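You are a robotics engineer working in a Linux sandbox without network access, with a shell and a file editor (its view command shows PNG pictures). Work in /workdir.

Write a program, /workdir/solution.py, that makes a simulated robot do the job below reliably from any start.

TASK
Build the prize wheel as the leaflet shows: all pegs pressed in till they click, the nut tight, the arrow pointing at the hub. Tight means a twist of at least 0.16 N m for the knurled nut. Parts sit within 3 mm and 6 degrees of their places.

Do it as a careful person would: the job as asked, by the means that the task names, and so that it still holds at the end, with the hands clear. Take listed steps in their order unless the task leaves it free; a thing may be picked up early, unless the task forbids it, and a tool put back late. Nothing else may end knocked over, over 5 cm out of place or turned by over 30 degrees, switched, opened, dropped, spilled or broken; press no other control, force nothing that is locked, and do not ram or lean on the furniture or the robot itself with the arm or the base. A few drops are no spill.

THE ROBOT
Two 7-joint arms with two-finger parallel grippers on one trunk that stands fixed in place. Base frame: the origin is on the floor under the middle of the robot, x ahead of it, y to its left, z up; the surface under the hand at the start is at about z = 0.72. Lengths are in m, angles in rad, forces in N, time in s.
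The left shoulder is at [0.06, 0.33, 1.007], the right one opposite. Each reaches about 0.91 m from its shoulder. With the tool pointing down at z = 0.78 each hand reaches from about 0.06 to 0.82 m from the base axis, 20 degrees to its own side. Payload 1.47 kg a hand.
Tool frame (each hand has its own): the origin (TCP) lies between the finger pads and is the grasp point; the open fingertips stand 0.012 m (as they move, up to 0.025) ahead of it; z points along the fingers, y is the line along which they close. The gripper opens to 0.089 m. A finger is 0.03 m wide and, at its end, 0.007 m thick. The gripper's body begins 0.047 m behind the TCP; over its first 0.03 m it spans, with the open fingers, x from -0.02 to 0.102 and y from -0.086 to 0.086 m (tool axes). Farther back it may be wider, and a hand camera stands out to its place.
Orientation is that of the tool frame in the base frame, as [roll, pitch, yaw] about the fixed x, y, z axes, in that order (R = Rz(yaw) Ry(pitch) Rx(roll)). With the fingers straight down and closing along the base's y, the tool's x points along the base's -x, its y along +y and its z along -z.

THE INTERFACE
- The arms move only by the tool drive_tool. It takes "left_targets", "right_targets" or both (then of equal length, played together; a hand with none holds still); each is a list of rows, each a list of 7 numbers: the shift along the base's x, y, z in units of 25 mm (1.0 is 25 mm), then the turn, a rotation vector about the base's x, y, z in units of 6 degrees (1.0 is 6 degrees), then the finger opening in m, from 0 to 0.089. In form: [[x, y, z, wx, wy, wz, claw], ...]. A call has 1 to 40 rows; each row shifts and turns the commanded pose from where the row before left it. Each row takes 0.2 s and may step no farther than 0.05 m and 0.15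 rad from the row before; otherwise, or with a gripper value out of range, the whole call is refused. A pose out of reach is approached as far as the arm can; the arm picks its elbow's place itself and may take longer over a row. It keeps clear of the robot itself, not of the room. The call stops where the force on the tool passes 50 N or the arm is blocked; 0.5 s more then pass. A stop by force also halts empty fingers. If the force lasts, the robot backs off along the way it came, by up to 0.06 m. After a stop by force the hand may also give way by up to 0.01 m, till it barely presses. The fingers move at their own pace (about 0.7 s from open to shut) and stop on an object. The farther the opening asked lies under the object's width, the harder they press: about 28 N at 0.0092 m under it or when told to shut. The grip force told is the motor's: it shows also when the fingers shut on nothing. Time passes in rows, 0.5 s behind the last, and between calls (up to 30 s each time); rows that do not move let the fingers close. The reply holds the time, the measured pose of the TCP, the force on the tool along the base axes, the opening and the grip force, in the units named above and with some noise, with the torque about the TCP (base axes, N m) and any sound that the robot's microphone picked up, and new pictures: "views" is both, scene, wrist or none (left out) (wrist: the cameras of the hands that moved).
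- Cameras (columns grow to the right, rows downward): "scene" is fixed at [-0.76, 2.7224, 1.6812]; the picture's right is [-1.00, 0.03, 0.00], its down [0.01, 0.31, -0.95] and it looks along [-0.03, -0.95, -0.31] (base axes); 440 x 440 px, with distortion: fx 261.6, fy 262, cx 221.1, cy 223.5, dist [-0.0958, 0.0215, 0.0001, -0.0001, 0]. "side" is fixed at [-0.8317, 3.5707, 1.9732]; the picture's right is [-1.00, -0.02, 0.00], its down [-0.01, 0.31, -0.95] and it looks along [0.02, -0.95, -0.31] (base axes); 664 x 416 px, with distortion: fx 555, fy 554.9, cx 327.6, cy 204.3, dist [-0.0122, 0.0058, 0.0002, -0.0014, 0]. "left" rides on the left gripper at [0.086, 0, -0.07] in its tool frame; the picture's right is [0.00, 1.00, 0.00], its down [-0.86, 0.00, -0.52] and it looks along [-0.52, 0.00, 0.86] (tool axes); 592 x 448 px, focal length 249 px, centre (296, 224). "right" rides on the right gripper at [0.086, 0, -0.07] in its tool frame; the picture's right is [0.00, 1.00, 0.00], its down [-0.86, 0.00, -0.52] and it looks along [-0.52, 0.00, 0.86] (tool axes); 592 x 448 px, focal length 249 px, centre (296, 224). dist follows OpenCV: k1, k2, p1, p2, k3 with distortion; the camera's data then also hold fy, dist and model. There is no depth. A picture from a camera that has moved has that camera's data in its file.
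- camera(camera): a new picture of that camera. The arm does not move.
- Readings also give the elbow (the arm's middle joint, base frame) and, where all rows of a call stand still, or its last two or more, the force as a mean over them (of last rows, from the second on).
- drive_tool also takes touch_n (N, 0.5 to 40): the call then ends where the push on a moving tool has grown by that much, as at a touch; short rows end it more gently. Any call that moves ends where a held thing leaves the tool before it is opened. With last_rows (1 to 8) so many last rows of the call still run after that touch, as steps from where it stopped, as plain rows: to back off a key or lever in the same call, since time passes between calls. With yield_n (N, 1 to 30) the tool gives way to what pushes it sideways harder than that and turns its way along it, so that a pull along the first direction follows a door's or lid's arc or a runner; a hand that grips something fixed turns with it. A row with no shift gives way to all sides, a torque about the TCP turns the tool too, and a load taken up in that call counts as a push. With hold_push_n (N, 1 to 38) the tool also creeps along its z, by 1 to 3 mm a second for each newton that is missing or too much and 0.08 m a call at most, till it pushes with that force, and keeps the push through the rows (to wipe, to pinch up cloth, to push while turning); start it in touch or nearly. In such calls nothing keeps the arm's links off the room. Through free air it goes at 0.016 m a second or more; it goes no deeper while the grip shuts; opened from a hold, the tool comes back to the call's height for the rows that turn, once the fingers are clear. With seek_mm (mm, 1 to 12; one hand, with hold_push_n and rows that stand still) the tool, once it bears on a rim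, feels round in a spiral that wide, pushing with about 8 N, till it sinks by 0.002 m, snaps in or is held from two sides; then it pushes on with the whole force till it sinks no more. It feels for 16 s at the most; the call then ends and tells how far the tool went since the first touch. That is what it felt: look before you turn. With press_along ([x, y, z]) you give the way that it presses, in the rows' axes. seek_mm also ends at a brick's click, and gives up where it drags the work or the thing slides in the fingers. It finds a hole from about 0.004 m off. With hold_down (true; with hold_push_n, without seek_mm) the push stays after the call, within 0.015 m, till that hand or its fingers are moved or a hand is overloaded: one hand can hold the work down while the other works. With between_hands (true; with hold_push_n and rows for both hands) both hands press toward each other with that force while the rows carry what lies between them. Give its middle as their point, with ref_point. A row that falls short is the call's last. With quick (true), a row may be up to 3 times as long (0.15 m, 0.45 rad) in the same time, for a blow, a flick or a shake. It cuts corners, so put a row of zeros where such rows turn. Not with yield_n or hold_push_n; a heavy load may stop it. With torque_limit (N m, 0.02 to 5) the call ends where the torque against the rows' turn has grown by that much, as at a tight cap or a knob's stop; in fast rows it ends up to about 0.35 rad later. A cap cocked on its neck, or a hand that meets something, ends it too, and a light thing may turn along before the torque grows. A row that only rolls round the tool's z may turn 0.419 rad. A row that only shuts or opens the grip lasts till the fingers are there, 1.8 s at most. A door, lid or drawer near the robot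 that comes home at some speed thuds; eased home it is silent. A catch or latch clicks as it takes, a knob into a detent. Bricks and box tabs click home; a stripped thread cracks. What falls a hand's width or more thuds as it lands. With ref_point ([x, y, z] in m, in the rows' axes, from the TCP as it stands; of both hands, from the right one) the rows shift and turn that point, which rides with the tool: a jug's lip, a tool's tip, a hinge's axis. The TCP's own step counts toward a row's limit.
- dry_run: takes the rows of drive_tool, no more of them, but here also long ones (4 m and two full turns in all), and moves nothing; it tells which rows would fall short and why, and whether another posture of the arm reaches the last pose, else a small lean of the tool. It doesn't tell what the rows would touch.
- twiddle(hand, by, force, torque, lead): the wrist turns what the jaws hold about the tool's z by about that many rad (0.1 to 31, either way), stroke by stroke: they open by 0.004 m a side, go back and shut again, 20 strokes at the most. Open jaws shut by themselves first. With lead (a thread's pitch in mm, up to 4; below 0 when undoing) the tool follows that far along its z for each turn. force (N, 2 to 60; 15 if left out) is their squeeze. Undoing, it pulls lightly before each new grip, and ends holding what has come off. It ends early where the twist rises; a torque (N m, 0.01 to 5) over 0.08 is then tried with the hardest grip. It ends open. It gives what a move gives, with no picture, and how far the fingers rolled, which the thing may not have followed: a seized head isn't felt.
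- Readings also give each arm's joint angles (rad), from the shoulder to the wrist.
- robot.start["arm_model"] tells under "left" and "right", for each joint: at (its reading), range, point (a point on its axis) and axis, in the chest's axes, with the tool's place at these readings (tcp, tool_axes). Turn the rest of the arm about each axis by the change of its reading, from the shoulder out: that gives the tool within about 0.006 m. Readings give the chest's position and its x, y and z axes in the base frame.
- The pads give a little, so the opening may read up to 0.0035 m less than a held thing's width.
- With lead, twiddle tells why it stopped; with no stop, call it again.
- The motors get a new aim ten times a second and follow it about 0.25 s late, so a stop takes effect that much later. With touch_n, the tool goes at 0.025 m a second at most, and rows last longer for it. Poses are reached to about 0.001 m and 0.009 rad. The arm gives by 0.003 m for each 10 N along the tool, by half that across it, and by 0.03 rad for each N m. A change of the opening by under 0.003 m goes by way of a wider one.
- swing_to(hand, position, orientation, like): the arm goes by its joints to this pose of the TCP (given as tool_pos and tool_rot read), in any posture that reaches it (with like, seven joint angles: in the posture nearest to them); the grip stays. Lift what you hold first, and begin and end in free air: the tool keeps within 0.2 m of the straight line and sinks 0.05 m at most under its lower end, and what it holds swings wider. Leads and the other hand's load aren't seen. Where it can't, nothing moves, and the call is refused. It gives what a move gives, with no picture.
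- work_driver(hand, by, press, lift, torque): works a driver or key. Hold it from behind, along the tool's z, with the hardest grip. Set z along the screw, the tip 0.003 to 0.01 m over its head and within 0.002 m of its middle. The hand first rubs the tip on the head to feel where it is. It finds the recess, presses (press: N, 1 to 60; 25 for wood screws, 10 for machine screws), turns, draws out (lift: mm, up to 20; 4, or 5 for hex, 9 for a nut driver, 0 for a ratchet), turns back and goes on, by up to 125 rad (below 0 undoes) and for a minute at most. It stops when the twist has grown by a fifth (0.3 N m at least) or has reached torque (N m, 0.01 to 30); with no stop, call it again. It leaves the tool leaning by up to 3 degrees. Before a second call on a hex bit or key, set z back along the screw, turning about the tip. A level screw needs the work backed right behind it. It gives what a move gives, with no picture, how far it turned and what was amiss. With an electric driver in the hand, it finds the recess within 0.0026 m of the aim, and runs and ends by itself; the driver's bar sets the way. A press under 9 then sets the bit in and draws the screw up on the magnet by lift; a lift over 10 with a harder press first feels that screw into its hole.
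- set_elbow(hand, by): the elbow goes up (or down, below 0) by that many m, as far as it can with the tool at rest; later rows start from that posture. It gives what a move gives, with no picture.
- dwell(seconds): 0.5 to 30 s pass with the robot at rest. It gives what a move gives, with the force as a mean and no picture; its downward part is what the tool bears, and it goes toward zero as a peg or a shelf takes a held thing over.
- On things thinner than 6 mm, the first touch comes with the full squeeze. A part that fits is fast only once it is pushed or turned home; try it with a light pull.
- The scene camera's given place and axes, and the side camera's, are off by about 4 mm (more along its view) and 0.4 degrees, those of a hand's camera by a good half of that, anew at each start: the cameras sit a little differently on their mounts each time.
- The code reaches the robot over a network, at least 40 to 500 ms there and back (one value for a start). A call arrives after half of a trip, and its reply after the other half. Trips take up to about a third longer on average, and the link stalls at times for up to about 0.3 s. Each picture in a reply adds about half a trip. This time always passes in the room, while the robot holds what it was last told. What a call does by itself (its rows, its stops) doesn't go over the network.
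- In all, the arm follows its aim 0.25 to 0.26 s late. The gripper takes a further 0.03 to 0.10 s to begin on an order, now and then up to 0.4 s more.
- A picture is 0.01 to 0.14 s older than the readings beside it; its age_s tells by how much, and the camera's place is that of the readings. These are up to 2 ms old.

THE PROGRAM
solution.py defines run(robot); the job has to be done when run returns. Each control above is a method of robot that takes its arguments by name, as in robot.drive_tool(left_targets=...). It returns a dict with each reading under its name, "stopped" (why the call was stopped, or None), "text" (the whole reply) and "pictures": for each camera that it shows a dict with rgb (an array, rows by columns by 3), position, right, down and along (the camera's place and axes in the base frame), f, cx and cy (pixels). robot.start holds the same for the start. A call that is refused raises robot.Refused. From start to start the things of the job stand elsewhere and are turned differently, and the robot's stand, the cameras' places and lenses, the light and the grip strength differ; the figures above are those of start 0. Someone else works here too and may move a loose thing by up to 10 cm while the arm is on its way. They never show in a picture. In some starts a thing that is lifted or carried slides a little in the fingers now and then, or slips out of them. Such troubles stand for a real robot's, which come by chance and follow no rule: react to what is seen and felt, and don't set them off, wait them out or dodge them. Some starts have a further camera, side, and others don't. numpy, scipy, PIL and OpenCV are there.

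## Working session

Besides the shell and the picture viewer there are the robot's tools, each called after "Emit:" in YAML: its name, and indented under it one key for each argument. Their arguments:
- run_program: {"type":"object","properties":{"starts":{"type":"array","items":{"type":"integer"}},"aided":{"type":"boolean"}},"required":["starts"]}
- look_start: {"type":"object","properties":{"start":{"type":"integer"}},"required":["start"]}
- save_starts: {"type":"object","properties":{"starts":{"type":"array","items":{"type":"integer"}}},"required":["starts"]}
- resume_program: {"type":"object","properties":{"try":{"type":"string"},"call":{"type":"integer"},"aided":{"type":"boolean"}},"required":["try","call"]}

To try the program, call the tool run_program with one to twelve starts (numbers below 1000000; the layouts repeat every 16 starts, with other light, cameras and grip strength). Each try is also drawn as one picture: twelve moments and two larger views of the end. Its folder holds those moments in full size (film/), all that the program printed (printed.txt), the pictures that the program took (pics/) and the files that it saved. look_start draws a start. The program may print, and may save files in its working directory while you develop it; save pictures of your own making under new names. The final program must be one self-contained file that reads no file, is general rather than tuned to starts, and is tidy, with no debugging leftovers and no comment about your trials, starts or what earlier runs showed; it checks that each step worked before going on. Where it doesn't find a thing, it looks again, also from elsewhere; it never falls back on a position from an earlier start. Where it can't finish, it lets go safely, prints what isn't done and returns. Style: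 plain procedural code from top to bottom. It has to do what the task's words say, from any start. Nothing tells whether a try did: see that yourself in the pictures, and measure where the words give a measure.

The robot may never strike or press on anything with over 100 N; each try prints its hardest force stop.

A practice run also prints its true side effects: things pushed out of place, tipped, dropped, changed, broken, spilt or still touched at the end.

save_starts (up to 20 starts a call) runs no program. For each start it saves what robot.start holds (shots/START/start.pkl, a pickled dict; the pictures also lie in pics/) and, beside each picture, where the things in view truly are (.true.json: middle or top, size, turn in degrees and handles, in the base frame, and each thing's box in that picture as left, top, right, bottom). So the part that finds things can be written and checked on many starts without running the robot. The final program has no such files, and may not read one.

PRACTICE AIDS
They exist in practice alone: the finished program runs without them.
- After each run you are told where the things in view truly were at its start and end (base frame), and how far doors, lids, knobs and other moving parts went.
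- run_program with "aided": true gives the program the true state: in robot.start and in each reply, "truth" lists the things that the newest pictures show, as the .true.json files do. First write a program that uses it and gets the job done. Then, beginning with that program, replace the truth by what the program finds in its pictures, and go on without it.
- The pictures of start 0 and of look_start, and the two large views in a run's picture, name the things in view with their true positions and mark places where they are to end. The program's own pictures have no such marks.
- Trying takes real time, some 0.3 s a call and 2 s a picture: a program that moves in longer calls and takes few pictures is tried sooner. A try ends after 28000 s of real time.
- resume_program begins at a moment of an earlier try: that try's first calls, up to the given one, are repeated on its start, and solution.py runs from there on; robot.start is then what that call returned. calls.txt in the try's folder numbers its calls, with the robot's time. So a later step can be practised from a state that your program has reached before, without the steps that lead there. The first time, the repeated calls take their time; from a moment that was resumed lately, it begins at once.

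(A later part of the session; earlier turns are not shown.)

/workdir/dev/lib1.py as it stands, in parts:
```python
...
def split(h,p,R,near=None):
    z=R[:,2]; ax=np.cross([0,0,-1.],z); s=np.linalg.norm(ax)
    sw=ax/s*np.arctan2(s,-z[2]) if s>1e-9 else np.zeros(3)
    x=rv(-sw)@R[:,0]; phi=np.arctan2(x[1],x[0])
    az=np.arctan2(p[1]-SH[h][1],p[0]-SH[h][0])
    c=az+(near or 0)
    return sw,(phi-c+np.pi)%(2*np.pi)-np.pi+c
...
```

Emit:
run_program:
  starts: [96,97,98,99,100,101,102,103,104,106,107,109]

```text
start 96: the program ran to its end; ended at 822 s after 495 calls; force stops 0; side effects: none; picture: runs/016_start96/film.png
truly, at the start (base frame, m): brass bush middle [0.717, 0.23, 0.738], turned -161.0 degrees; numbered wheel middle [0.514, 0.363, 0.748], turned -132.0 degrees; pointer post middle [0.49, -0.19, 0.769], turned -90.0 degrees; arrow pointer middle [0.672, -0.307, 0.736], turned -117.0 degrees; wheel peg middle [0.416, -0.011, 0.738], turned -13.0 degrees; wheel peg middle [0.53, -0.065, 0.75], turned -90.0 degrees; wheel peg middle [0.605, -0.062, 0.75], turned -141.0 degrees; wheel peg middle [0.665, -0.069, 0.75], turned 2.0 degrees; wheel peg middle [0.412, -0.144, 0.738], turned 75.0 degrees; wheel peg middle [0.547, -0.086, 0.739], turned -58.0 degrees; wheel peg middle [0.565, -0.152, 0.75], turned -157.0 degrees; wheel peg middle [0.677, -0.098, 0.75], turned 105.0 degrees; knurled nut middle [0.623, -0.181, 0.739], turned -8.0 degrees; prize wheel base middle [0.588, 0.09, 0.771], turned -90.0 degrees; brown job board middle [0.61, 0.09, 0.732], turned -90.0 degrees
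truly, at the end (base frame, m): brass bush middle [0.565, 0.09, 0.758], turned -173.0 degrees; numbered wheel middle [0.565, 0.09, 0.78], turned -90.0 degrees; pointer post middle [0.687, 0.09, 0.789], turned -90.0 degrees; arrow pointer middle [0.66, 0.09, 0.82], turned -90.0 degrees; wheel peg middle [0.618, 0.144, 0.783], turned -12.0 degrees; wheel peg middle [0.565, 0.014, 0.784], turned -94.0 degrees; wheel peg middle [0.619, 0.037, 0.784], turned -137.0 degrees; wheel peg middle [0.511, 0.036, 0.784], turned -9.0 degrees; wheel peg middle [0.641, 0.091, 0.784], turned 81.0 degrees; wheel peg middle [0.564, 0.166, 0.784], turned -80.0 degrees; wheel peg middle [0.489, 0.09, 0.784], turned -155.0 degrees; wheel peg middle [0.511, 0.144, 0.783], turned 96.0 degrees; knurled nut middle [0.565, 0.09, 0.805], turned -5.0 degrees
truly, parts that move: brown mailer left outer wall turns from 90 (shut) to 0 (open) degrees: -0 at the start, -0 to -0 on the way, -0 at the end
bush fitted
wheel fitted
nut fitted
peg fitted
peg fitted
peg fitted
peg fitted
peg fitted
peg fitted
peg fitted
peg fitted
post fitted
arrow fitted
The prize wheel is built.

start 97: the program ran to its end; ended at 635 s after 415 calls; force stops 0; side effects: none; picture: runs/016_start97/film.png
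truly, at the start (base frame, m): brass bush middle [0.756, 0.228, 0.738], turned 21.0 degrees; numbered wheel middle [0.55, 0.275, 0.748], turned -90.0 degrees; pointer post middle [0.49, -0.24, 0.769], turned -90.0 degrees; arrow pointer middle [0.671, -0.225, 0.739], turned 124.0 degrees; wheel peg middle [0.442, -0.09, 0.75], turned -76.0 degrees; wheel peg middle [0.53, -0.115, 0.75], turned -90.0 degrees; wheel peg middle [0.603, -0.094, 0.75], turned 70.0 degrees; wheel peg middle [0.685, -0.106, 0.75], turned 39.0 degrees; wheel peg middle [0.479, -0.144, 0.75], turned -90.0 degrees; wheel peg middle [0.581, -0.197, 0.75], turned 75.0 degrees; wheel peg middle [0.606, -0.159, 0.75], turned 144.0 degrees; wheel peg middle [0.64, -0.17, 0.75], turned -90.0 degrees; knurled nut middle [0.534, -0.255, 0.739], turned -147.0 degrees; prize wheel base middle [0.587, 0.04, 0.771], turned -90.0 degrees; brown job board middle [0.61, 0.04, 0.732], turned -90.0 degrees
truly, at the end (base frame, m): numbered wheel middle [0.564, 0.04, 0.78], turned -89.0 degrees; pointer post middle [0.686, 0.04, 0.789], turned -90.0 degrees; arrow pointer middle [0.659, 0.04, 0.821], turned -90.0 degrees; wheel peg middle [0.489, 0.038, 0.784], turned -65.0 degrees; wheel peg middle [0.619, -0.012, 0.784], turned -83.0 degrees; wheel peg middle [0.64, 0.042, 0.784], turned 70.0 degrees; wheel peg middle [0.562, 0.116, 0.784], turned 36.0 degrees; wheel peg middle [0.616, 0.095, 0.784], turned -84.0 degrees; wheel peg middle [0.566, -0.036, 0.784], turned 70.0 degrees; wheel peg middle [0.509, 0.092, 0.783], turned 140.0 degrees; wheel peg middle [0.512, -0.015, 0.783], turned -87.0 degrees; knurled nut middle [0.564, 0.04, 0.805], turned -139.0 degrees
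bush fitted
wheel fitted
Setback: the nut isn't where it was
nut fitted
peg fitted
peg fitted
peg fitted
peg fitted
peg fitted
peg fitted
peg fitted
peg fitted
post fitted
arrow fitted
The prize wheel is built.

start 98: the program ran to its end; ended at 625 s after 461 calls; force stops 0; side effects: none; picture: runs/016_start98/film.png
truly, at the start (base frame, m): brass bush middle [0.683, 0.373, 0.738], turned -33.0 degrees; numbered wheel middle [0.513, 0.349, 0.748], turned -77.0 degrees; pointer post middle [0.49, -0.19, 0.769], turned -90.0 degrees; arrow pointer middle [0.666, -0.284, 0.743], turned -166.0 degrees; wheel peg middle [0.473, -0.05, 0.75], turned 134.0 degrees; wheel peg middle [0.547, -0.089, 0.75], turned -64.0 degrees; wheel peg middle [0.585, -0.065, 0.75], turned -90.0 degrees; wheel peg middle [0.629, -0.084, 0.75], turned 47.0 degrees; wheel peg middle [0.463, -0.133, 0.75], turned 6.0 degrees; wheel peg middle [0.508, -0.126, 0.75], turned -85.0 degrees; wheel peg middle [0.585, -0.12, 0.75], turned -90.0 degrees; wheel peg middle [0.693, -0.136, 0.75], turned 81.0 degrees; knurled nut middle [0.555, -0.173, 0.739], turned 155.0 degrees; prize wheel base middle [0.588, 0.09, 0.771], turned -90.0 degrees; brown job board middle [0.61, 0.09, 0.732], turned -90.0 degrees
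truly, at the end (base frame, m): brass bush middle [0.565, 0.09, 0.758], turned -36.0 degrees; numbered wheel middle [0.565, 0.09, 0.78], turned -90.0 degrees; pointer post middle [0.687, 0.089, 0.789], turned -90.0 degrees; arrow pointer middle [0.661, 0.089, 0.82], turned -90.0 degrees; wheel peg middle [0.565, 0.165, 0.784], turned 139.0 degrees; wheel peg middle [0.618, 0.036, 0.784], turned -73.0 degrees; wheel peg middle [0.565, 0.014, 0.784], turned -81.0 degrees; wheel peg middle [0.511, 0.036, 0.784], turned 49.0 degrees; wheel peg middle [0.619, 0.143, 0.783], turned -1.0 degrees; wheel peg middle [0.641, 0.089, 0.784], turned -89.0 degrees; wheel peg middle [0.489, 0.09, 0.784], turned -81.0 degrees; wheel peg middle [0.512, 0.143, 0.784], turned 76.0 degrees; knurled nut middle [0.565, 0.09, 0.805], turned 155.0 degrees
truly, parts that move: brown mailer left outer wall turns from 90 (shut) to 0 (open) degrees: -0 at the start, -0 to -0 on the way, -0 at the end
bush fitted
wheel fitted
nut fitted
peg fitted
peg fitted
peg fitted
peg fitted
peg fitted
peg fitted
peg fitted
peg fitted
post fitted
arrow fitted
The prize wheel is built.

start 99: the program ran to its end; ended at 804 s after 501 calls; force stops 0; side effects: none; picture: runs/016_start99/film.png
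truly, at the start (base frame, m): brass bush middle [0.675, 0.286, 0.738], turned 89.0 degrees; numbered wheel middle [0.525, 0.275, 0.748], turned 170.0 degrees; pointer post middle [0.49, -0.24, 0.769], turned -90.0 degrees; arrow pointer middle [0.719, -0.115, 0.739], turned -16.0 degrees; wheel peg middle [0.416, -0.082, 0.738], turned 36.0 degrees; wheel peg middle [0.517, -0.084, 0.75], turned 106.0 degrees; wheel peg middle [0.572, -0.085, 0.75], turned 154.0 degrees; wheel peg middle [0.623, -0.098, 0.75], turned -179.0 degrees; wheel peg middle [0.43, -0.17, 0.738], turned -111.0 degrees; wheel peg middle [0.53, -0.17, 0.75], turned -90.0 degrees; wheel peg middle [0.555, -0.143, 0.75], turned 9.0 degrees; wheel peg middle [0.67, -0.135, 0.75], turned 65.0 degrees; knurled nut middle [0.53, -0.243, 0.739], turned -166.0 degrees; prize wheel base middle [0.588, 0.04, 0.771], turned -90.0 degrees; brown job board middle [0.61, 0.04, 0.732], turned -90.0 degrees
truly, at the end (base frame, m): numbered wheel middle [0.559, 0.041, 0.78], turned -91.0 degrees; pointer post middle [0.681, 0.039, 0.789], turned -1.0 degrees; wheel peg middle [0.483, 0.042, 0.784], turned 28.0 degrees; wheel peg middle [0.558, -0.035, 0.783], turned 112.0 degrees; wheel peg middle [0.505, -0.012, 0.784], turned 147.0 degrees; wheel peg middle [0.507, 0.095, 0.784], turned -173.0 degrees; wheel peg middle [0.614, 0.093, 0.784], turned -120.0 degrees; wheel peg middle [0.612, -0.014, 0.784], turned -84.0 degrees; wheel peg middle [0.635, 0.039, 0.784], turned 7.0 degrees; wheel peg middle [0.561, 0.116, 0.784], turned 45.0 degrees; knurled nut middle [0.559, 0.041, 0.805], turned -170.0 degrees; brown mailer left front ear middle [0.556, 0.596, 0.521], turned to -0.0 degrees (shut 90.0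, open 0.0); brown mailer front wall middle [0.555, 0.475, 0.521], turned to 0.0 degrees (shut 90.0, open 0.0)
truly, parts that move: brown mailer right front ear turns from 90 (shut) to 0 (open) degrees: -0 at the start, -0 to -0 on the way, -0 at the end; brown mailer left front ear turns from 90 (shut) to 0 (open) degrees: -0 at the start, -0 to -0 on the way, -0 at the end; brown mailer front wall turns from 90 (shut) to 0 (open) degrees: 0 at the start, 0 to 0 on the way, 0 at the end
Setback: the fingers are empty
bush fitted
wheel fitted
nut fitted
peg fitted
peg fitted
peg fitted
peg fitted
peg fitted
peg fitted
peg fitted
peg fitted
post fitted
arrow fitted
The prize wheel is built.

start 100: the program ran to its end; ended at 788 s after 550 calls; force stops 0; side effects: none; picture: runs/016_start100/film.png
truly, at the start (base frame, m): brass bush middle [0.653, 0.283, 0.738], turned 140.0 degrees; numbered wheel middle [0.492, 0.409, 0.748], turned 33.0 degrees; pointer post middle [0.49, -0.14, 0.769], turned -90.0 degrees; arrow pointer middle [0.7, -0.216, 0.739], turned -22.0 degrees; wheel peg middle [0.427, -0.019, 0.738], turned 95.0 degrees; wheel peg middle [0.54, -0.028, 0.75], turned -123.0 degrees; wheel peg middle [0.61, 0.005, 0.75], turned 88.0 degrees; wheel peg middle [0.699, 0.004, 0.75], turned 159.0 degrees; wheel peg middle [0.428, -0.065, 0.732], turned -20.0 degrees; wheel peg middle [0.509, -0.047, 0.75], turned -73.0 degrees; wheel peg middle [0.566, -0.099, 0.75], turned -146.0 degrees; wheel peg middle [0.65, -0.109, 0.75], turned -149.0 degrees; knurled nut middle [0.586, -0.174, 0.739], turned -47.0 degrees; prize wheel base middle [0.588, 0.14, 0.771], turned -90.0 degrees; brown job board middle [0.61, 0.14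, 0.732], turned -90.0 degrees
truly, at the end (base frame, m): numbered wheel middle [0.565, 0.14, 0.78], turned -91.0 degrees; pointer post middle [0.687, 0.14, 0.789], turned -90.0 degrees; arrow pointer middle [0.66, 0.139, 0.821], turned -90.0 degrees; wheel peg middle [0.641, 0.138, 0.784], turned 91.0 degrees; wheel peg middle [0.563, 0.064, 0.784], turned -126.0 degrees; wheel peg middle [0.49, 0.142, 0.784], turned 78.0 degrees; wheel peg middle [0.567, 0.216, 0.784], turned 154.0 degrees; wheel peg middle [0.51, 0.088, 0.784], turned 47.0 degrees; wheel peg middle [0.513, 0.195, 0.784], turned -67.0 degrees; wheel peg middle [0.62, 0.192, 0.784], turned -148.0 degrees; wheel peg middle [0.617, 0.085, 0.783], turned -146.0 degrees; knurled nut middle [0.565, 0.14, 0.805], turned -46.0 degrees; brown mailer front wall middle [0.555, 0.575, 0.521], turned to 0.0 degrees (shut 90.0, open 0.0); brown mailer right front ear middle [0.556, 0.453, 0.521], turned to -0.0 degrees (shut 90.0, open 0.0)
truly, parts that move: brown mailer right front ear turns from 90 (shut) to 0 (open) degrees: -0 at the start, -0 to -0 on the way, -0 at the end; brown mailer front wall turns from 90 (shut) to 0 (open) degrees: 0 at the start, 0 to 0 on the way, 0 at the end; brown mailer left front ear turns from 90 (shut) to 0 (open) degrees: -0 at the start, -0 to -0 on the way, -0 at the end
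bush fitted
wheel fitted
nut fitted
peg fitted
peg fitted
peg fitted
peg fitted
peg fitted
peg fitted
peg fitted
Setback: the fingers are empty
peg fitted
post fitted
arrow fitted
The prize wheel is built.

start 101: the program ran to its end; ended at 842 s after 512 calls; force stops 0; side effects: none; picture: runs/016_start101/film.png
truly, at the start (base frame, m): brass bush middle [0.694, 0.275, 0.738], turned 93.0 degrees; numbered wheel middle [0.498, 0.404, 0.748], turned -167.0 degrees; pointer post middle [0.49, -0.14, 0.769], turned -90.0 degrees; arrow pointer middle [0.656, -0.215, 0.739], turned 33.0 degrees; wheel peg middle [0.415, 0.038, 0.738], turned -165.0 degrees; wheel peg middle [0.548, -0.028, 0.75], turned 87.0 degrees; wheel peg middle [0.585, -0.015, 0.75], turned -90.0 degrees; wheel peg middle [0.688, -0.038, 0.75], turned 38.0 degrees; wheel peg middle [0.421, -0.081, 0.726], turned -88.0 degrees; wheel peg middle [0.549, -0.09, 0.75], turned -126.0 degrees; wheel peg middle [0.598, -0.082, 0.75], turned -68.0 degrees; wheel peg middle [0.628, -0.1, 0.75], turned -75.0 degrees; knurled nut middle [0.57, -0.14, 0.739], turned -90.0 degrees; prize wheel base middle [0.588, 0.14, 0.771], turned -90.0 degrees; brown job board middle [0.61, 0.14, 0.732], turned -90.0 degrees
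truly, at the end (base frame, m): numbered wheel middle [0.565, 0.14, 0.78], turned -91.0 degrees; pointer post middle [0.687, 0.14, 0.789], turned -90.0 degrees; arrow pointer middle [0.661, 0.14, 0.82], turned -90.0 degrees; wheel peg middle [0.62, 0.193, 0.783], turned -166.0 degrees; wheel peg middle [0.641, 0.139, 0.784], turned 89.0 degrees; wheel peg middle [0.564, 0.064, 0.784], turned -92.0 degrees; wheel peg middle [0.513, 0.194, 0.784], turned 37.0 degrees; wheel peg middle [0.511, 0.087, 0.783], turned -173.0 degrees; wheel peg middle [0.618, 0.085, 0.784], turned -128.0 degrees; wheel peg middle [0.566, 0.215, 0.784], turned -67.0 degrees; wheel peg middle [0.49, 0.141, 0.784], turned -26.0 degrees; knurled nut middle [0.565, 0.14, 0.805], turned -90.0 degrees; brown mailer front wall middle [0.555, 0.575, 0.521], turned to 0.0 degrees (shut 90.0, open 0.0)
truly, parts that move: brown mailer front wall turns from 90 (shut) to 0 (open) degrees: 0 at the start, 0 to 0 on the way, 0 at the end
bush fitted
wheel fitted
nut fitted
peg fitted
peg fitted
peg fitted
peg fitted
peg fitted
peg fitted
peg fitted
peg fitted
post fitted
Setback: the arrow isn't where it was
arrow fitted
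The prize wheel is built.

start 102: the program ran to its end; ended at 699 s after 437 calls; force stops 0; side effects: none; picture: runs/016_start102/film.png
truly, at the start (base frame, m): brass bush middle [0.676, 0.088, 0.738], turned 35.0 degrees; numbered wheel middle [0.55, 0.175, 0.748], turned -90.0 degrees; pointer post middle [0.49, -0.34, 0.769], turned -90.0 degrees; arrow pointer middle [0.61, -0.392, 0.739], turned -164.0 degrees; wheel peg middle [0.418, -0.229, 0.738], turned 114.0 degrees; wheel peg middle [0.555, -0.191, 0.75], turned -134.0 degrees; wheel peg middle [0.586, -0.185, 0.75], turned -5.0 degrees; wheel peg middle [0.669, -0.228, 0.75], turned 26.0 degrees; wheel peg middle [0.515, -0.285, 0.75], turned -123.0 degrees; wheel peg middle [0.542, -0.257, 0.75], turned 89.0 degrees; wheel peg middle [0.603, -0.29, 0.75], turned -2.0 degrees; wheel peg middle [0.658, -0.266, 0.75], turned 11.0 degrees; knurled nut middle [0.546, -0.337, 0.739], turned -48.0 degrees; prize wheel base middle [0.587, -0.06, 0.771], turned -90.0 degrees; brown job board middle [0.61, -0.06, 0.732], turned -90.0 degrees
truly, at the end (base frame, m): numbered wheel middle [0.566, -0.061, 0.78], turned -91.0 degrees; pointer post middle [0.687, -0.061, 0.789], turned -90.0 degrees; arrow pointer middle [0.66, -0.06, 0.821], turned -90.0 degrees; wheel peg middle [0.513, -0.007, 0.784], turned 113.0 degrees; wheel peg middle [0.49, -0.06, 0.784], turned -139.0 degrees; wheel peg middle [0.511, -0.113, 0.784], turned 9.0 degrees; wheel peg middle [0.619, -0.115, 0.784], turned 51.0 degrees; wheel peg middle [0.565, -0.137, 0.784], turned -130.0 degrees; wheel peg middle [0.567, 0.015, 0.784], turned 89.0 degrees; wheel peg middle [0.641, -0.062, 0.784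], turned 1.0 degrees; wheel peg middle [0.62, -0.008, 0.784], turned 12.0 degrees; knurled nut middle [0.565, -0.061, 0.805], turned -40.0 degrees; mouth organ middle [0.56, -0.63, 0.541], turned -84.0 degrees
truly, parts that move: brown mailer right front ear turns from 90 (shut) to 0 (open) degrees: -0 at the start, -0 to -0 on the way, -0 at the end; brown mailer right inner wall turns from 90 (shut) to 0 (open) degrees: 0 at the start, 0 to 0 on the way, 0 at the end
bush fitted
wheel fitted
nut fitted
peg fitted
Setback: the fingers are empty
peg fitted
peg fitted
peg fitted
peg fitted
peg fitted
peg fitted
peg fitted
post fitted
arrow fitted
The prize wheel is built.

start 103: the program ran to its end; ended at 728 s after 428 calls; force stops 0; side effects: none; picture: runs/016_start103/film.png
truly, at the start (base frame, m): brass bush middle [0.432, -0.054, 0.733], turned 155.0 degrees; numbered wheel middle [0.519, 0.255, 0.748], turned -179.0 degrees; pointer post middle [0.49, -0.29, 0.769], turned -90.0 degrees; arrow pointer middle [0.618, -0.379, 0.739], turned 94.0 degrees; wheel peg middle [0.461, -0.197, 0.75], turned 103.0 degrees; wheel peg middle [0.53, -0.165, 0.75], turned -90.0 degrees; wheel peg middle [0.622, -0.131, 0.75], turned -5.0 degrees; wheel peg middle [0.654, -0.136, 0.75], turned 50.0 degrees; wheel peg middle [0.444, -0.255, 0.75], turned -176.0 degrees; wheel peg middle [0.5, -0.226, 0.75], turned 84.0 degrees; wheel peg middle [0.585, -0.22, 0.75], turned -90.0 degrees; wheel peg middle [0.667, -0.217, 0.75], turned -134.0 degrees; knurled nut middle [0.594, -0.279, 0.739], turned -33.0 degrees; prize wheel base middle [0.587, -0.01, 0.771], turned -90.0 degrees; brown job board middle [0.61, -0.01, 0.732], turned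 -90.0 degrees
truly, at the end (base frame, m): brass bush middle [0.565, -0.01, 0.758], turned 158.0 degrees; numbered wheel middle [0.565, -0.01, 0.78], turned -90.0 degrees; pointer post middle [0.687, -0.01, 0.789], turned -180.0 degrees; arrow pointer middle [0.66, -0.01, 0.821], turned -91.0 degrees; wheel peg middle [0.565, 0.066, 0.784], turned 99.0 degrees; wheel peg middle [0.618, 0.044, 0.783], turned -90.0 degrees; wheel peg middle [0.566, -0.086, 0.784], turned -5.0 degrees; wheel peg middle [0.512, -0.064, 0.784], turned 56.0 degrees; wheel peg middle [0.489, -0.011, 0.784], turned -172.0 degrees; wheel peg middle [0.511, 0.043, 0.784], turned 77.0 degrees; wheel peg middle [0.619, -0.064, 0.784], turned -97.0 degrees; wheel peg middle [0.641, -0.009, 0.784], turned -139.0 degrees; knurled nut middle [0.565, -0.01, 0.805], turned -26.0 degrees
truly, parts that move: brown mailer front wall turns from 90 (shut) to 0 (open) degrees: 0 at the start, 0 to 0 on the way, 0 at the end
bush fitted
wheel fitted
nut fitted
peg fitted
peg fitted
peg fitted
peg fitted
peg fitted
peg fitted
peg fitted
peg fitted
post fitted
arrow fitted
The prize wheel is built.

start 104: the program ran to its end; ended at 655 s after 469 calls; force stops 0; side effects: none; picture: runs/016_start104/film.png
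truly, at the start (base frame, m): brass bush middle [0.754, 0.209, 0.738], turned 69.0 degrees; numbered wheel middle [0.596, 0.382, 0.748], turned 104.0 degrees; pointer post middle [0.49, -0.14, 0.769], turned -90.0 degrees; arrow pointer middle [0.747, -0.111, 0.739], turned -154.0 degrees; wheel peg middle [0.454, -0.037, 0.75], turned -95.0 degrees; wheel peg middle [0.491, -0.022, 0.75], turned 39.0 degrees; wheel peg middle [0.545, -0.022, 0.75], turned -141.0 degrees; wheel peg middle [0.673, -0.003, 0.75], turned -144.0 degrees; wheel peg middle [0.456, -0.12, 0.75], turned 177.0 degrees; wheel peg middle [0.513, -0.105, 0.75], turned -4.0 degrees; wheel peg middle [0.565, -0.072, 0.75], turned 31.0 degrees; wheel peg middle [0.689, -0.117, 0.75], turned 3.0 degrees; knurled nut middle [0.59, -0.135, 0.739], turned -55.0 degrees; prize wheel base middle [0.588, 0.14, 0.771], turned -90.0 degrees; brown job board middle [0.61, 0.14, 0.732], turned -90.0 degrees
truly, at the end (base frame, m): numbered wheel middle [0.565, 0.14, 0.78], turned -92.0 degrees; pointer post middle [0.686, 0.14, 0.789], turned -90.0 degrees; arrow pointer middle [0.66, 0.14, 0.821], turned -91.0 degrees; wheel peg middle [0.62, 0.192, 0.784], turned -101.0 degrees; wheel peg middle [0.513, 0.195, 0.783], turned 36.0 degrees; wheel peg middle [0.641, 0.138, 0.784], turned -139.0 degrees; wheel peg middle [0.617, 0.085, 0.783], turned -146.0 degrees; wheel peg middle [0.51, 0.088, 0.783], turned 176.0 degrees; wheel peg middle [0.567, 0.216, 0.784], turned -11.0 degrees; wheel peg middle [0.563, 0.064, 0.784], turned 29.0 degrees; wheel peg middle [0.489, 0.142, 0.784], turned 4.0 degrees; knurled nut middle [0.565, 0.14, 0.805], turned -53.0 degrees; brown mailer front wall middle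 [0.555, 0.575, 0.521], turned to 0.0 degrees (shut 90.0, open 0.0)
truly, parts that move: brown mailer front wall turns from 90 (shut) to 0 (open) degrees: 0 at the start, 0 to 0 on the way, 0 at the end
bush fitted
wheel fitted
nut fitted
peg fitted
peg fitted
peg fitted
peg fitted
peg fitted
peg fitted
peg fitted
peg fitted
post fitted
arrow fitted
The prize wheel is built.

start 106: the program ran to its end; ended at 506 s after 387 calls; force stops 0; side effects: none; picture: runs/016_start106/film.png
truly, at the start (base frame, m): brass bush middle [0.695, 0.223, 0.738], turned 78.0 degrees; numbered wheel middle [0.491, 0.24, 0.748], turned -141.0 degrees; pointer post middle [0.49, -0.29, 0.769], turned -90.0 degrees; arrow pointer middle [0.646, -0.417, 0.734], turned -15.0 degrees; wheel peg middle [0.471, -0.135, 0.75], turned -69.0 degrees; wheel peg middle [0.504, -0.171, 0.75], turned -177.0 degrees; wheel peg middle [0.567, -0.144, 0.75], turned 8.0 degrees; wheel peg middle [0.643, -0.141, 0.75], turned -36.0 degrees; wheel peg middle [0.433, -0.218, 0.738], turned 124.0 degrees; wheel peg middle [0.535, -0.243, 0.75], turned 106.0 degrees; wheel peg middle [0.582, -0.188, 0.75], turned 115.0 degrees; wheel peg middle [0.671, -0.214, 0.75], turned -54.0 degrees; knurled nut middle [0.57, -0.29, 0.739], turned -90.0 degrees; prize wheel base middle [0.587, -0.01, 0.771], turned -90.0 degrees; brown job board middle [0.61, -0.01, 0.732], turned -90.0 degrees
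truly, at the end (base frame, m): numbered wheel middle [0.564, -0.011, 0.78], turned -91.0 degrees; pointer post middle [0.687, -0.011, 0.789], turned 0.0 degrees; arrow pointer middle [0.66, -0.011, 0.821], turned -90.0 degrees; wheel peg middle [0.488, -0.01, 0.785], turned -67.0 degrees; wheel peg middle [0.565, 0.065, 0.784], turned -172.0 degrees; wheel peg middle [0.51, -0.064, 0.784], turned 11.0 degrees; wheel peg middle [0.619, 0.042, 0.784], turned -39.0 degrees; wheel peg middle [0.511, 0.043, 0.785], turned 130.0 degrees; wheel peg middle [0.564, -0.087, 0.784], turned 111.0 degrees; wheel peg middle [0.64, -0.012, 0.783], turned 121.0 degrees; wheel peg middle [0.618, -0.065, 0.783], turned -45.0 degrees; knurled nut middle [0.565, -0.011, 0.805], turned -82.0 degrees; mouth organ middle [0.56, -0.58, 0.541], turned -84.0 degrees; brown mailer left front ear middle [0.556, 0.546, 0.521], turned to -0.0 degrees (shut 90.0, open 0.0); patience card pack middle [0.655, -0.585, 0.54], turned -100.0 degrees
truly, parts that move: brown mailer right front ear turns from 90 (shut) to 0 (open) degrees: -0 at the start, -0 to -0 on the way, -0 at the end; brown mailer left front ear turns from 90 (shut) to 0 (open) degrees: -0 at the start, -0 to -0 on the way, -0 at the end
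bush fitted
wheel fitted
nut fitted
peg fitted
peg fitted
peg fitted
peg fitted
peg fitted
peg fitted
peg fitted
peg fitted
post fitted
arrow fitted
The prize wheel is built.

start 107: the program ran to its end; ended at 894 s after 581 calls; force stops 0; side effects: none; picture: runs/016_start107/film.png
truly, at the start (base frame, m): brass bush middle [0.471, 0.062, 0.726], turned -145.0 degrees; numbered wheel middle [0.569, 0.339, 0.748], turned 93.0 degrees; pointer post middle [0.54, -0.19, 0.769], turned -90.0 degrees; arrow pointer middle [0.741, -0.079, 0.739], turned -26.0 degrees; wheel peg middle [0.525, -0.065, 0.75], turned -90.0 degrees; wheel peg middle [0.595, -0.05, 0.75], turned 127.0 degrees; wheel peg middle [0.635, -0.065, 0.75], turned -90.0 degrees; wheel peg middle [0.69, -0.065, 0.75], turned -90.0 degrees; wheel peg middle [0.542, -0.139, 0.75], turned 58.0 degrees; wheel peg middle [0.581, -0.148, 0.75], turned 89.0 degrees; wheel peg middle [0.67, -0.162, 0.75], turned 19.0 degrees; wheel peg middle [0.69, -0.12, 0.75], turned -90.0 degrees; knurled nut middle [0.62, -0.19, 0.739], turned -90.0 degrees; prize wheel base middle [0.638, 0.09, 0.771], turned -90.0 degrees; brown job board middle [0.66, 0.09, 0.732], turned -90.0 degrees; prize wheel leaflet middle [0.952, 0.081, 0.853], turned -86.0 degrees
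truly, at the end (base frame, m): brass bush middle [0.616, 0.09, 0.758], turned -158.0 degrees; numbered wheel middle [0.615, 0.09, 0.78], turned -90.0 degrees; pointer post middle [0.737, 0.09, 0.789], turned -90.0 degrees; arrow pointer middle [0.711, 0.091, 0.821], turned -90.0 degrees; wheel peg middle [0.669, 0.144, 0.784], turned -77.0 degrees; wheel peg middle [0.691, 0.091, 0.784], turned 139.0 degrees; wheel peg middle [0.562, 0.036, 0.783], turned -88.0 degrees; wheel peg middle [0.616, 0.014, 0.784], turned -95.0 degrees; wheel peg middle [0.615, 0.166, 0.783], turned 54.0 degrees; wheel peg middle [0.561, 0.143, 0.784], turned 98.0 degrees; wheel peg middle [0.669, 0.037, 0.784], turned 18.0 degrees; wheel peg middle [0.539, 0.089, 0.783], turned -80.0 degrees; knurled nut middle [0.615, 0.09, 0.805], turned -85.0 degrees
truly, parts that move: brown mailer left outer wall turns from 90 (shut) to 0 (open) degrees: -0 at the start, -0 to -0 on the way, -0 at the end
bush fitted
wheel fitted
nut fitted
peg fitted
peg fitted
peg fitted
peg fitted
peg fitted
peg fitted
peg fitted
peg fitted
post fitted
arrow fitted
The prize wheel is built.

start 109: the program ran to its end; ended at 667 s after 442 calls; force stops 0; side effects: none; picture: runs/016_start109/film.png
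truly, at the start (base frame, m): brass bush middle [0.69, 0.299, 0.738], turned -5.0 degrees; numbered wheel middle [0.529, 0.288, 0.748], turned -81.0 degrees; pointer post middle [0.49, -0.24, 0.769], turned -90.0 degrees; arrow pointer middle [0.659, -0.334, 0.739], turned 53.0 degrees; wheel peg middle [0.463, -0.088, 0.75], turned -157.0 degrees; wheel peg middle [0.562, -0.088, 0.75], turned 70.0 degrees; wheel peg middle [0.585, -0.139, 0.75], turned -3.0 degrees; wheel peg middle [0.706, -0.093, 0.75], turned 98.0 degrees; wheel peg middle [0.475, -0.17, 0.75], turned -90.0 degrees; wheel peg middle [0.525, -0.194, 0.75], turned 54.0 degrees; wheel peg middle [0.621, -0.183, 0.75], turned -85.0 degrees; wheel peg middle [0.714, -0.186, 0.75], turned 153.0 degrees; knurled nut middle [0.622, -0.262, 0.739], turned -118.0 degrees; prize wheel base middle [0.588, 0.04, 0.771], turned -90.0 degrees; brown job board middle [0.61, 0.04, 0.732], turned -90.0 degrees
truly, at the end (base frame, m): numbered wheel middle [0.565, 0.04, 0.78], turned -91.0 degrees; pointer post middle [0.687, 0.039, 0.789], turned -90.0 degrees; arrow pointer middle [0.66, 0.039, 0.821], turned -90.0 degrees; wheel peg middle [0.567, 0.116, 0.784], turned -155.0 degrees; wheel peg middle [0.51, -0.013, 0.784], turned 85.0 degrees; wheel peg middle [0.489, 0.042, 0.784], turned -9.0 degrees; wheel peg middle [0.641, 0.038, 0.784], turned 92.0 degrees; wheel peg middle [0.62, 0.092, 0.784], turned -89.0 degrees; wheel peg middle [0.512, 0.095, 0.784], turned 56.0 degrees; wheel peg middle [0.563, -0.036, 0.784], turned -86.0 degrees; wheel peg middle [0.617, -0.015, 0.784], turned 161.0 degrees; knurled nut middle [0.565, 0.04, 0.805], turned -117.0 degrees; brown mailer left front ear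 middle [0.556, 0.596, 0.521], turned to -0.0 degrees (shut 90.0, open 0.0); brown mailer front wall middle [0.555, 0.475, 0.521], turned to 0.0 degrees (shut 90.0, open 0.0)
truly, parts that move: brown mailer right front ear turns from 90 (shut) to 0 (open) degrees: -0 at the start, -0 to -0 on the way, -0 at the end; brown mailer left front ear turns from 90 (shut) to 0 (open) degrees: -0 at the start, -0 to -0 on the way, -0 at the end; brown mailer front wall turns from 90 (shut) to 0 (open) degrees: 0 at the start, 0 to 0 on the way, 0 at the end
bush fitted
wheel fitted
nut fitted
peg fitted
peg fitted
peg fitted
peg fitted
peg fitted
peg fitted
peg fitted
peg fitted
post fitted
arrow fitted
The prize wheel is built.
```

```bash
cd /workdir && cp solution.py /tmp/solution_016.py && cp -r src /tmp/src_016 && ls runs/016_start99 runs/016_start99/film && ls runs/016_start99/pics | tail -8 && tail -30 runs/016_start99/calls.txt | cut -c1-200
```

```text
runs/016_start99:
calls.txt
film
film.png
pics
printed.txt
solution.py

runs/016_start99/film:
00_0s.png
01_28s.png
02_73s.png
03_114s.png
04_149s.png
05_189s.png
06_239s.png
07_306s.png
08_380s.png
09_523s.png
10_648s.png
11_804s.png
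541_right.json
541_right.png
543_right.json
543_right.png
545_right.json
545_right.png
547_right.json
547_right.png
472 753.3 s drive_tool
473 754.6 s drive_tool
474 756.4 s drive_tool
475 756.8 s camera
476 759.9 s drive_tool
477 760.4 s camera
478 763.1 s drive_tool
479 763.5 s camera
480 766.4 s drive_tool
481 766.8 s camera
482 769.6 s drive_tool
483 770.0 s camera
484 773.7 s drive_tool
485 774.2 s camera
486 775.7 s drive_tool
487 778.1 s drive_tool
488 779.3 s drive_tool
489 780.8 s drive_tool
490 782.7 s drive_tool
491 784.0 s drive_tool
492 785.9 s drive_tool
493 788.0 s drive_tool
494 788.4 s camera
495 791.4 s drive_tool
496 791.7 s camera
497 794.5 s drive_tool
498 795.0 s camera
499 797.8 s drive_tool
500 798.2 s camera
501 803.4 s drive_tool
```

View /workdir/runs/016_start99/film.png

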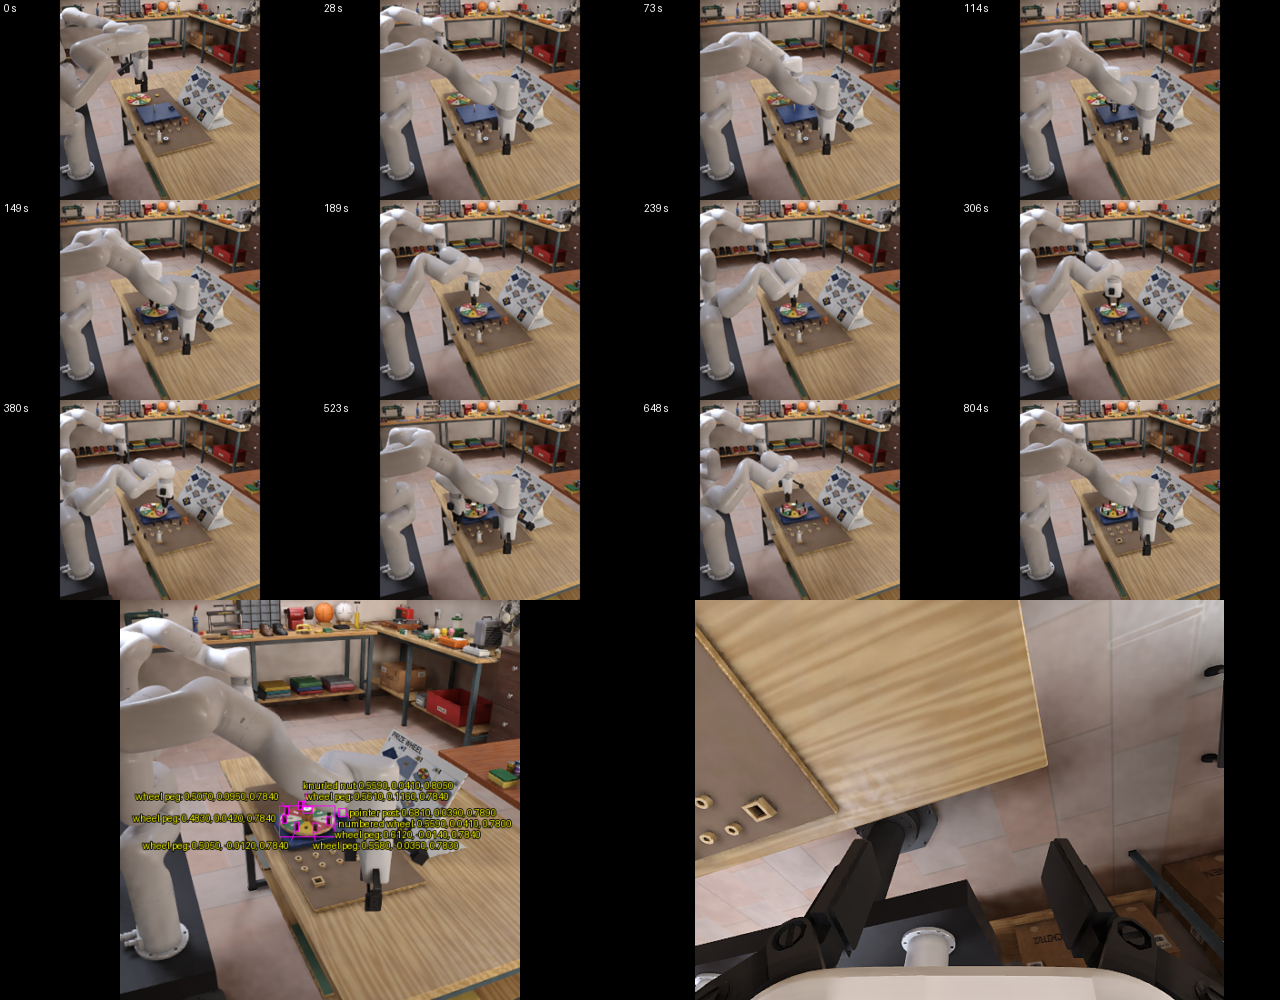

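```bash
cd /workdir && cat > dev/last.py <<'EOF'
import sys,glob,cv2,numpy as np,os
out=[]
for run in sys.argv[2:]:
    fs=sorted(glob.glob(f'/workdir/runs/{run}/pics/*.png'),key=lambda f:int(os.path.basename(f).split('_')[0]))
    im=cv2.imread(fs[-2])[0:340,110:480]
    cv2.putText(im,run,(4,16),0,0.55,(255,255,255),2)
    out.append(im)
while len(out)%4: out.append(out[0]*0)
cv2.imwrite(sys.argv[1],np.vstack([np.hstack(out[i:i+4]) for i in range(0,len(out),4)]))
EOF
dev/py dev/last.py /tmp/m.png $(cd runs; ls -d 016_*)
```

```text
python3.13: can't open file '/workdir/dev/dev/last.py': [Errno 2] No such file or directory
```

View /tmp/m.png

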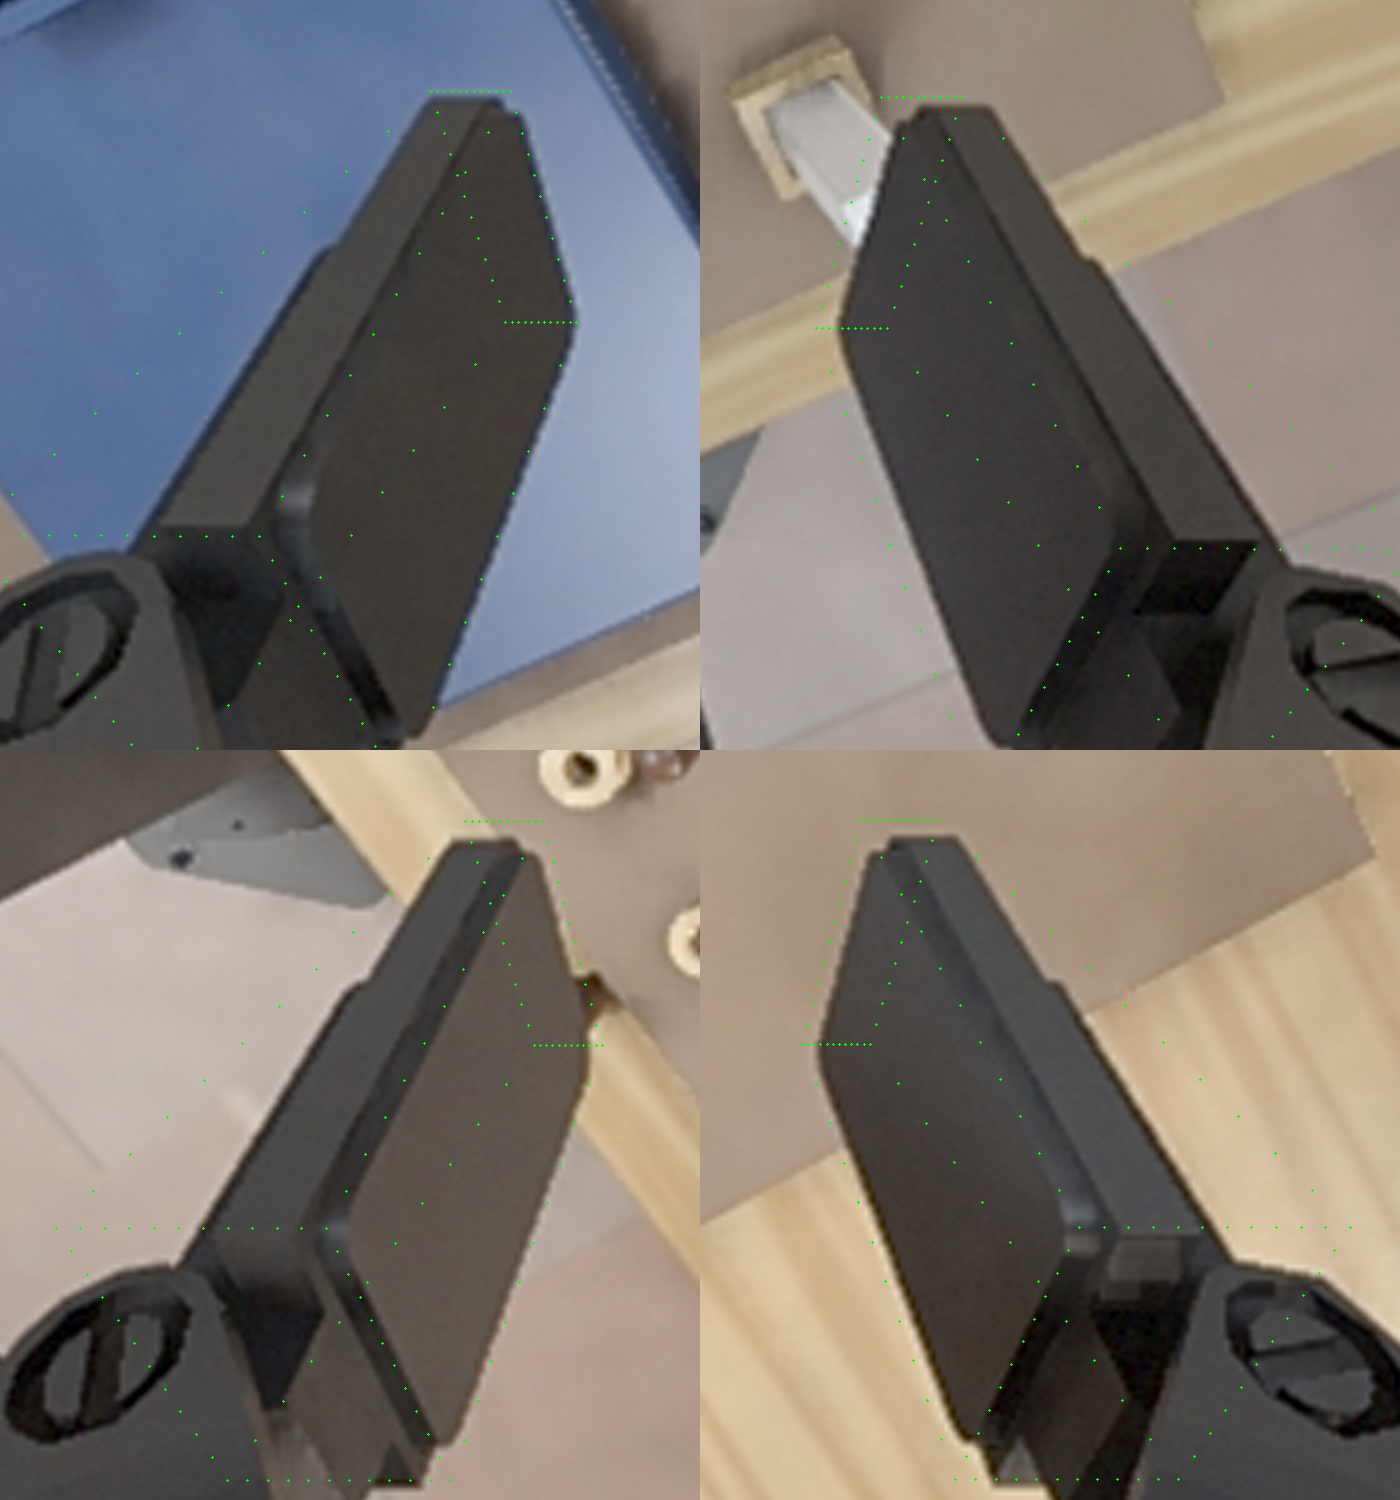

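```bash
cd /workdir && dev/py last.py /tmp/last016.png $(cd runs; ls -d 016_*) && ls runs/016_start99/pics | head -3; ls runs/016_start99/pics | wc -l
```

```text
000_left.json
000_left.png
000_right.json
132
```

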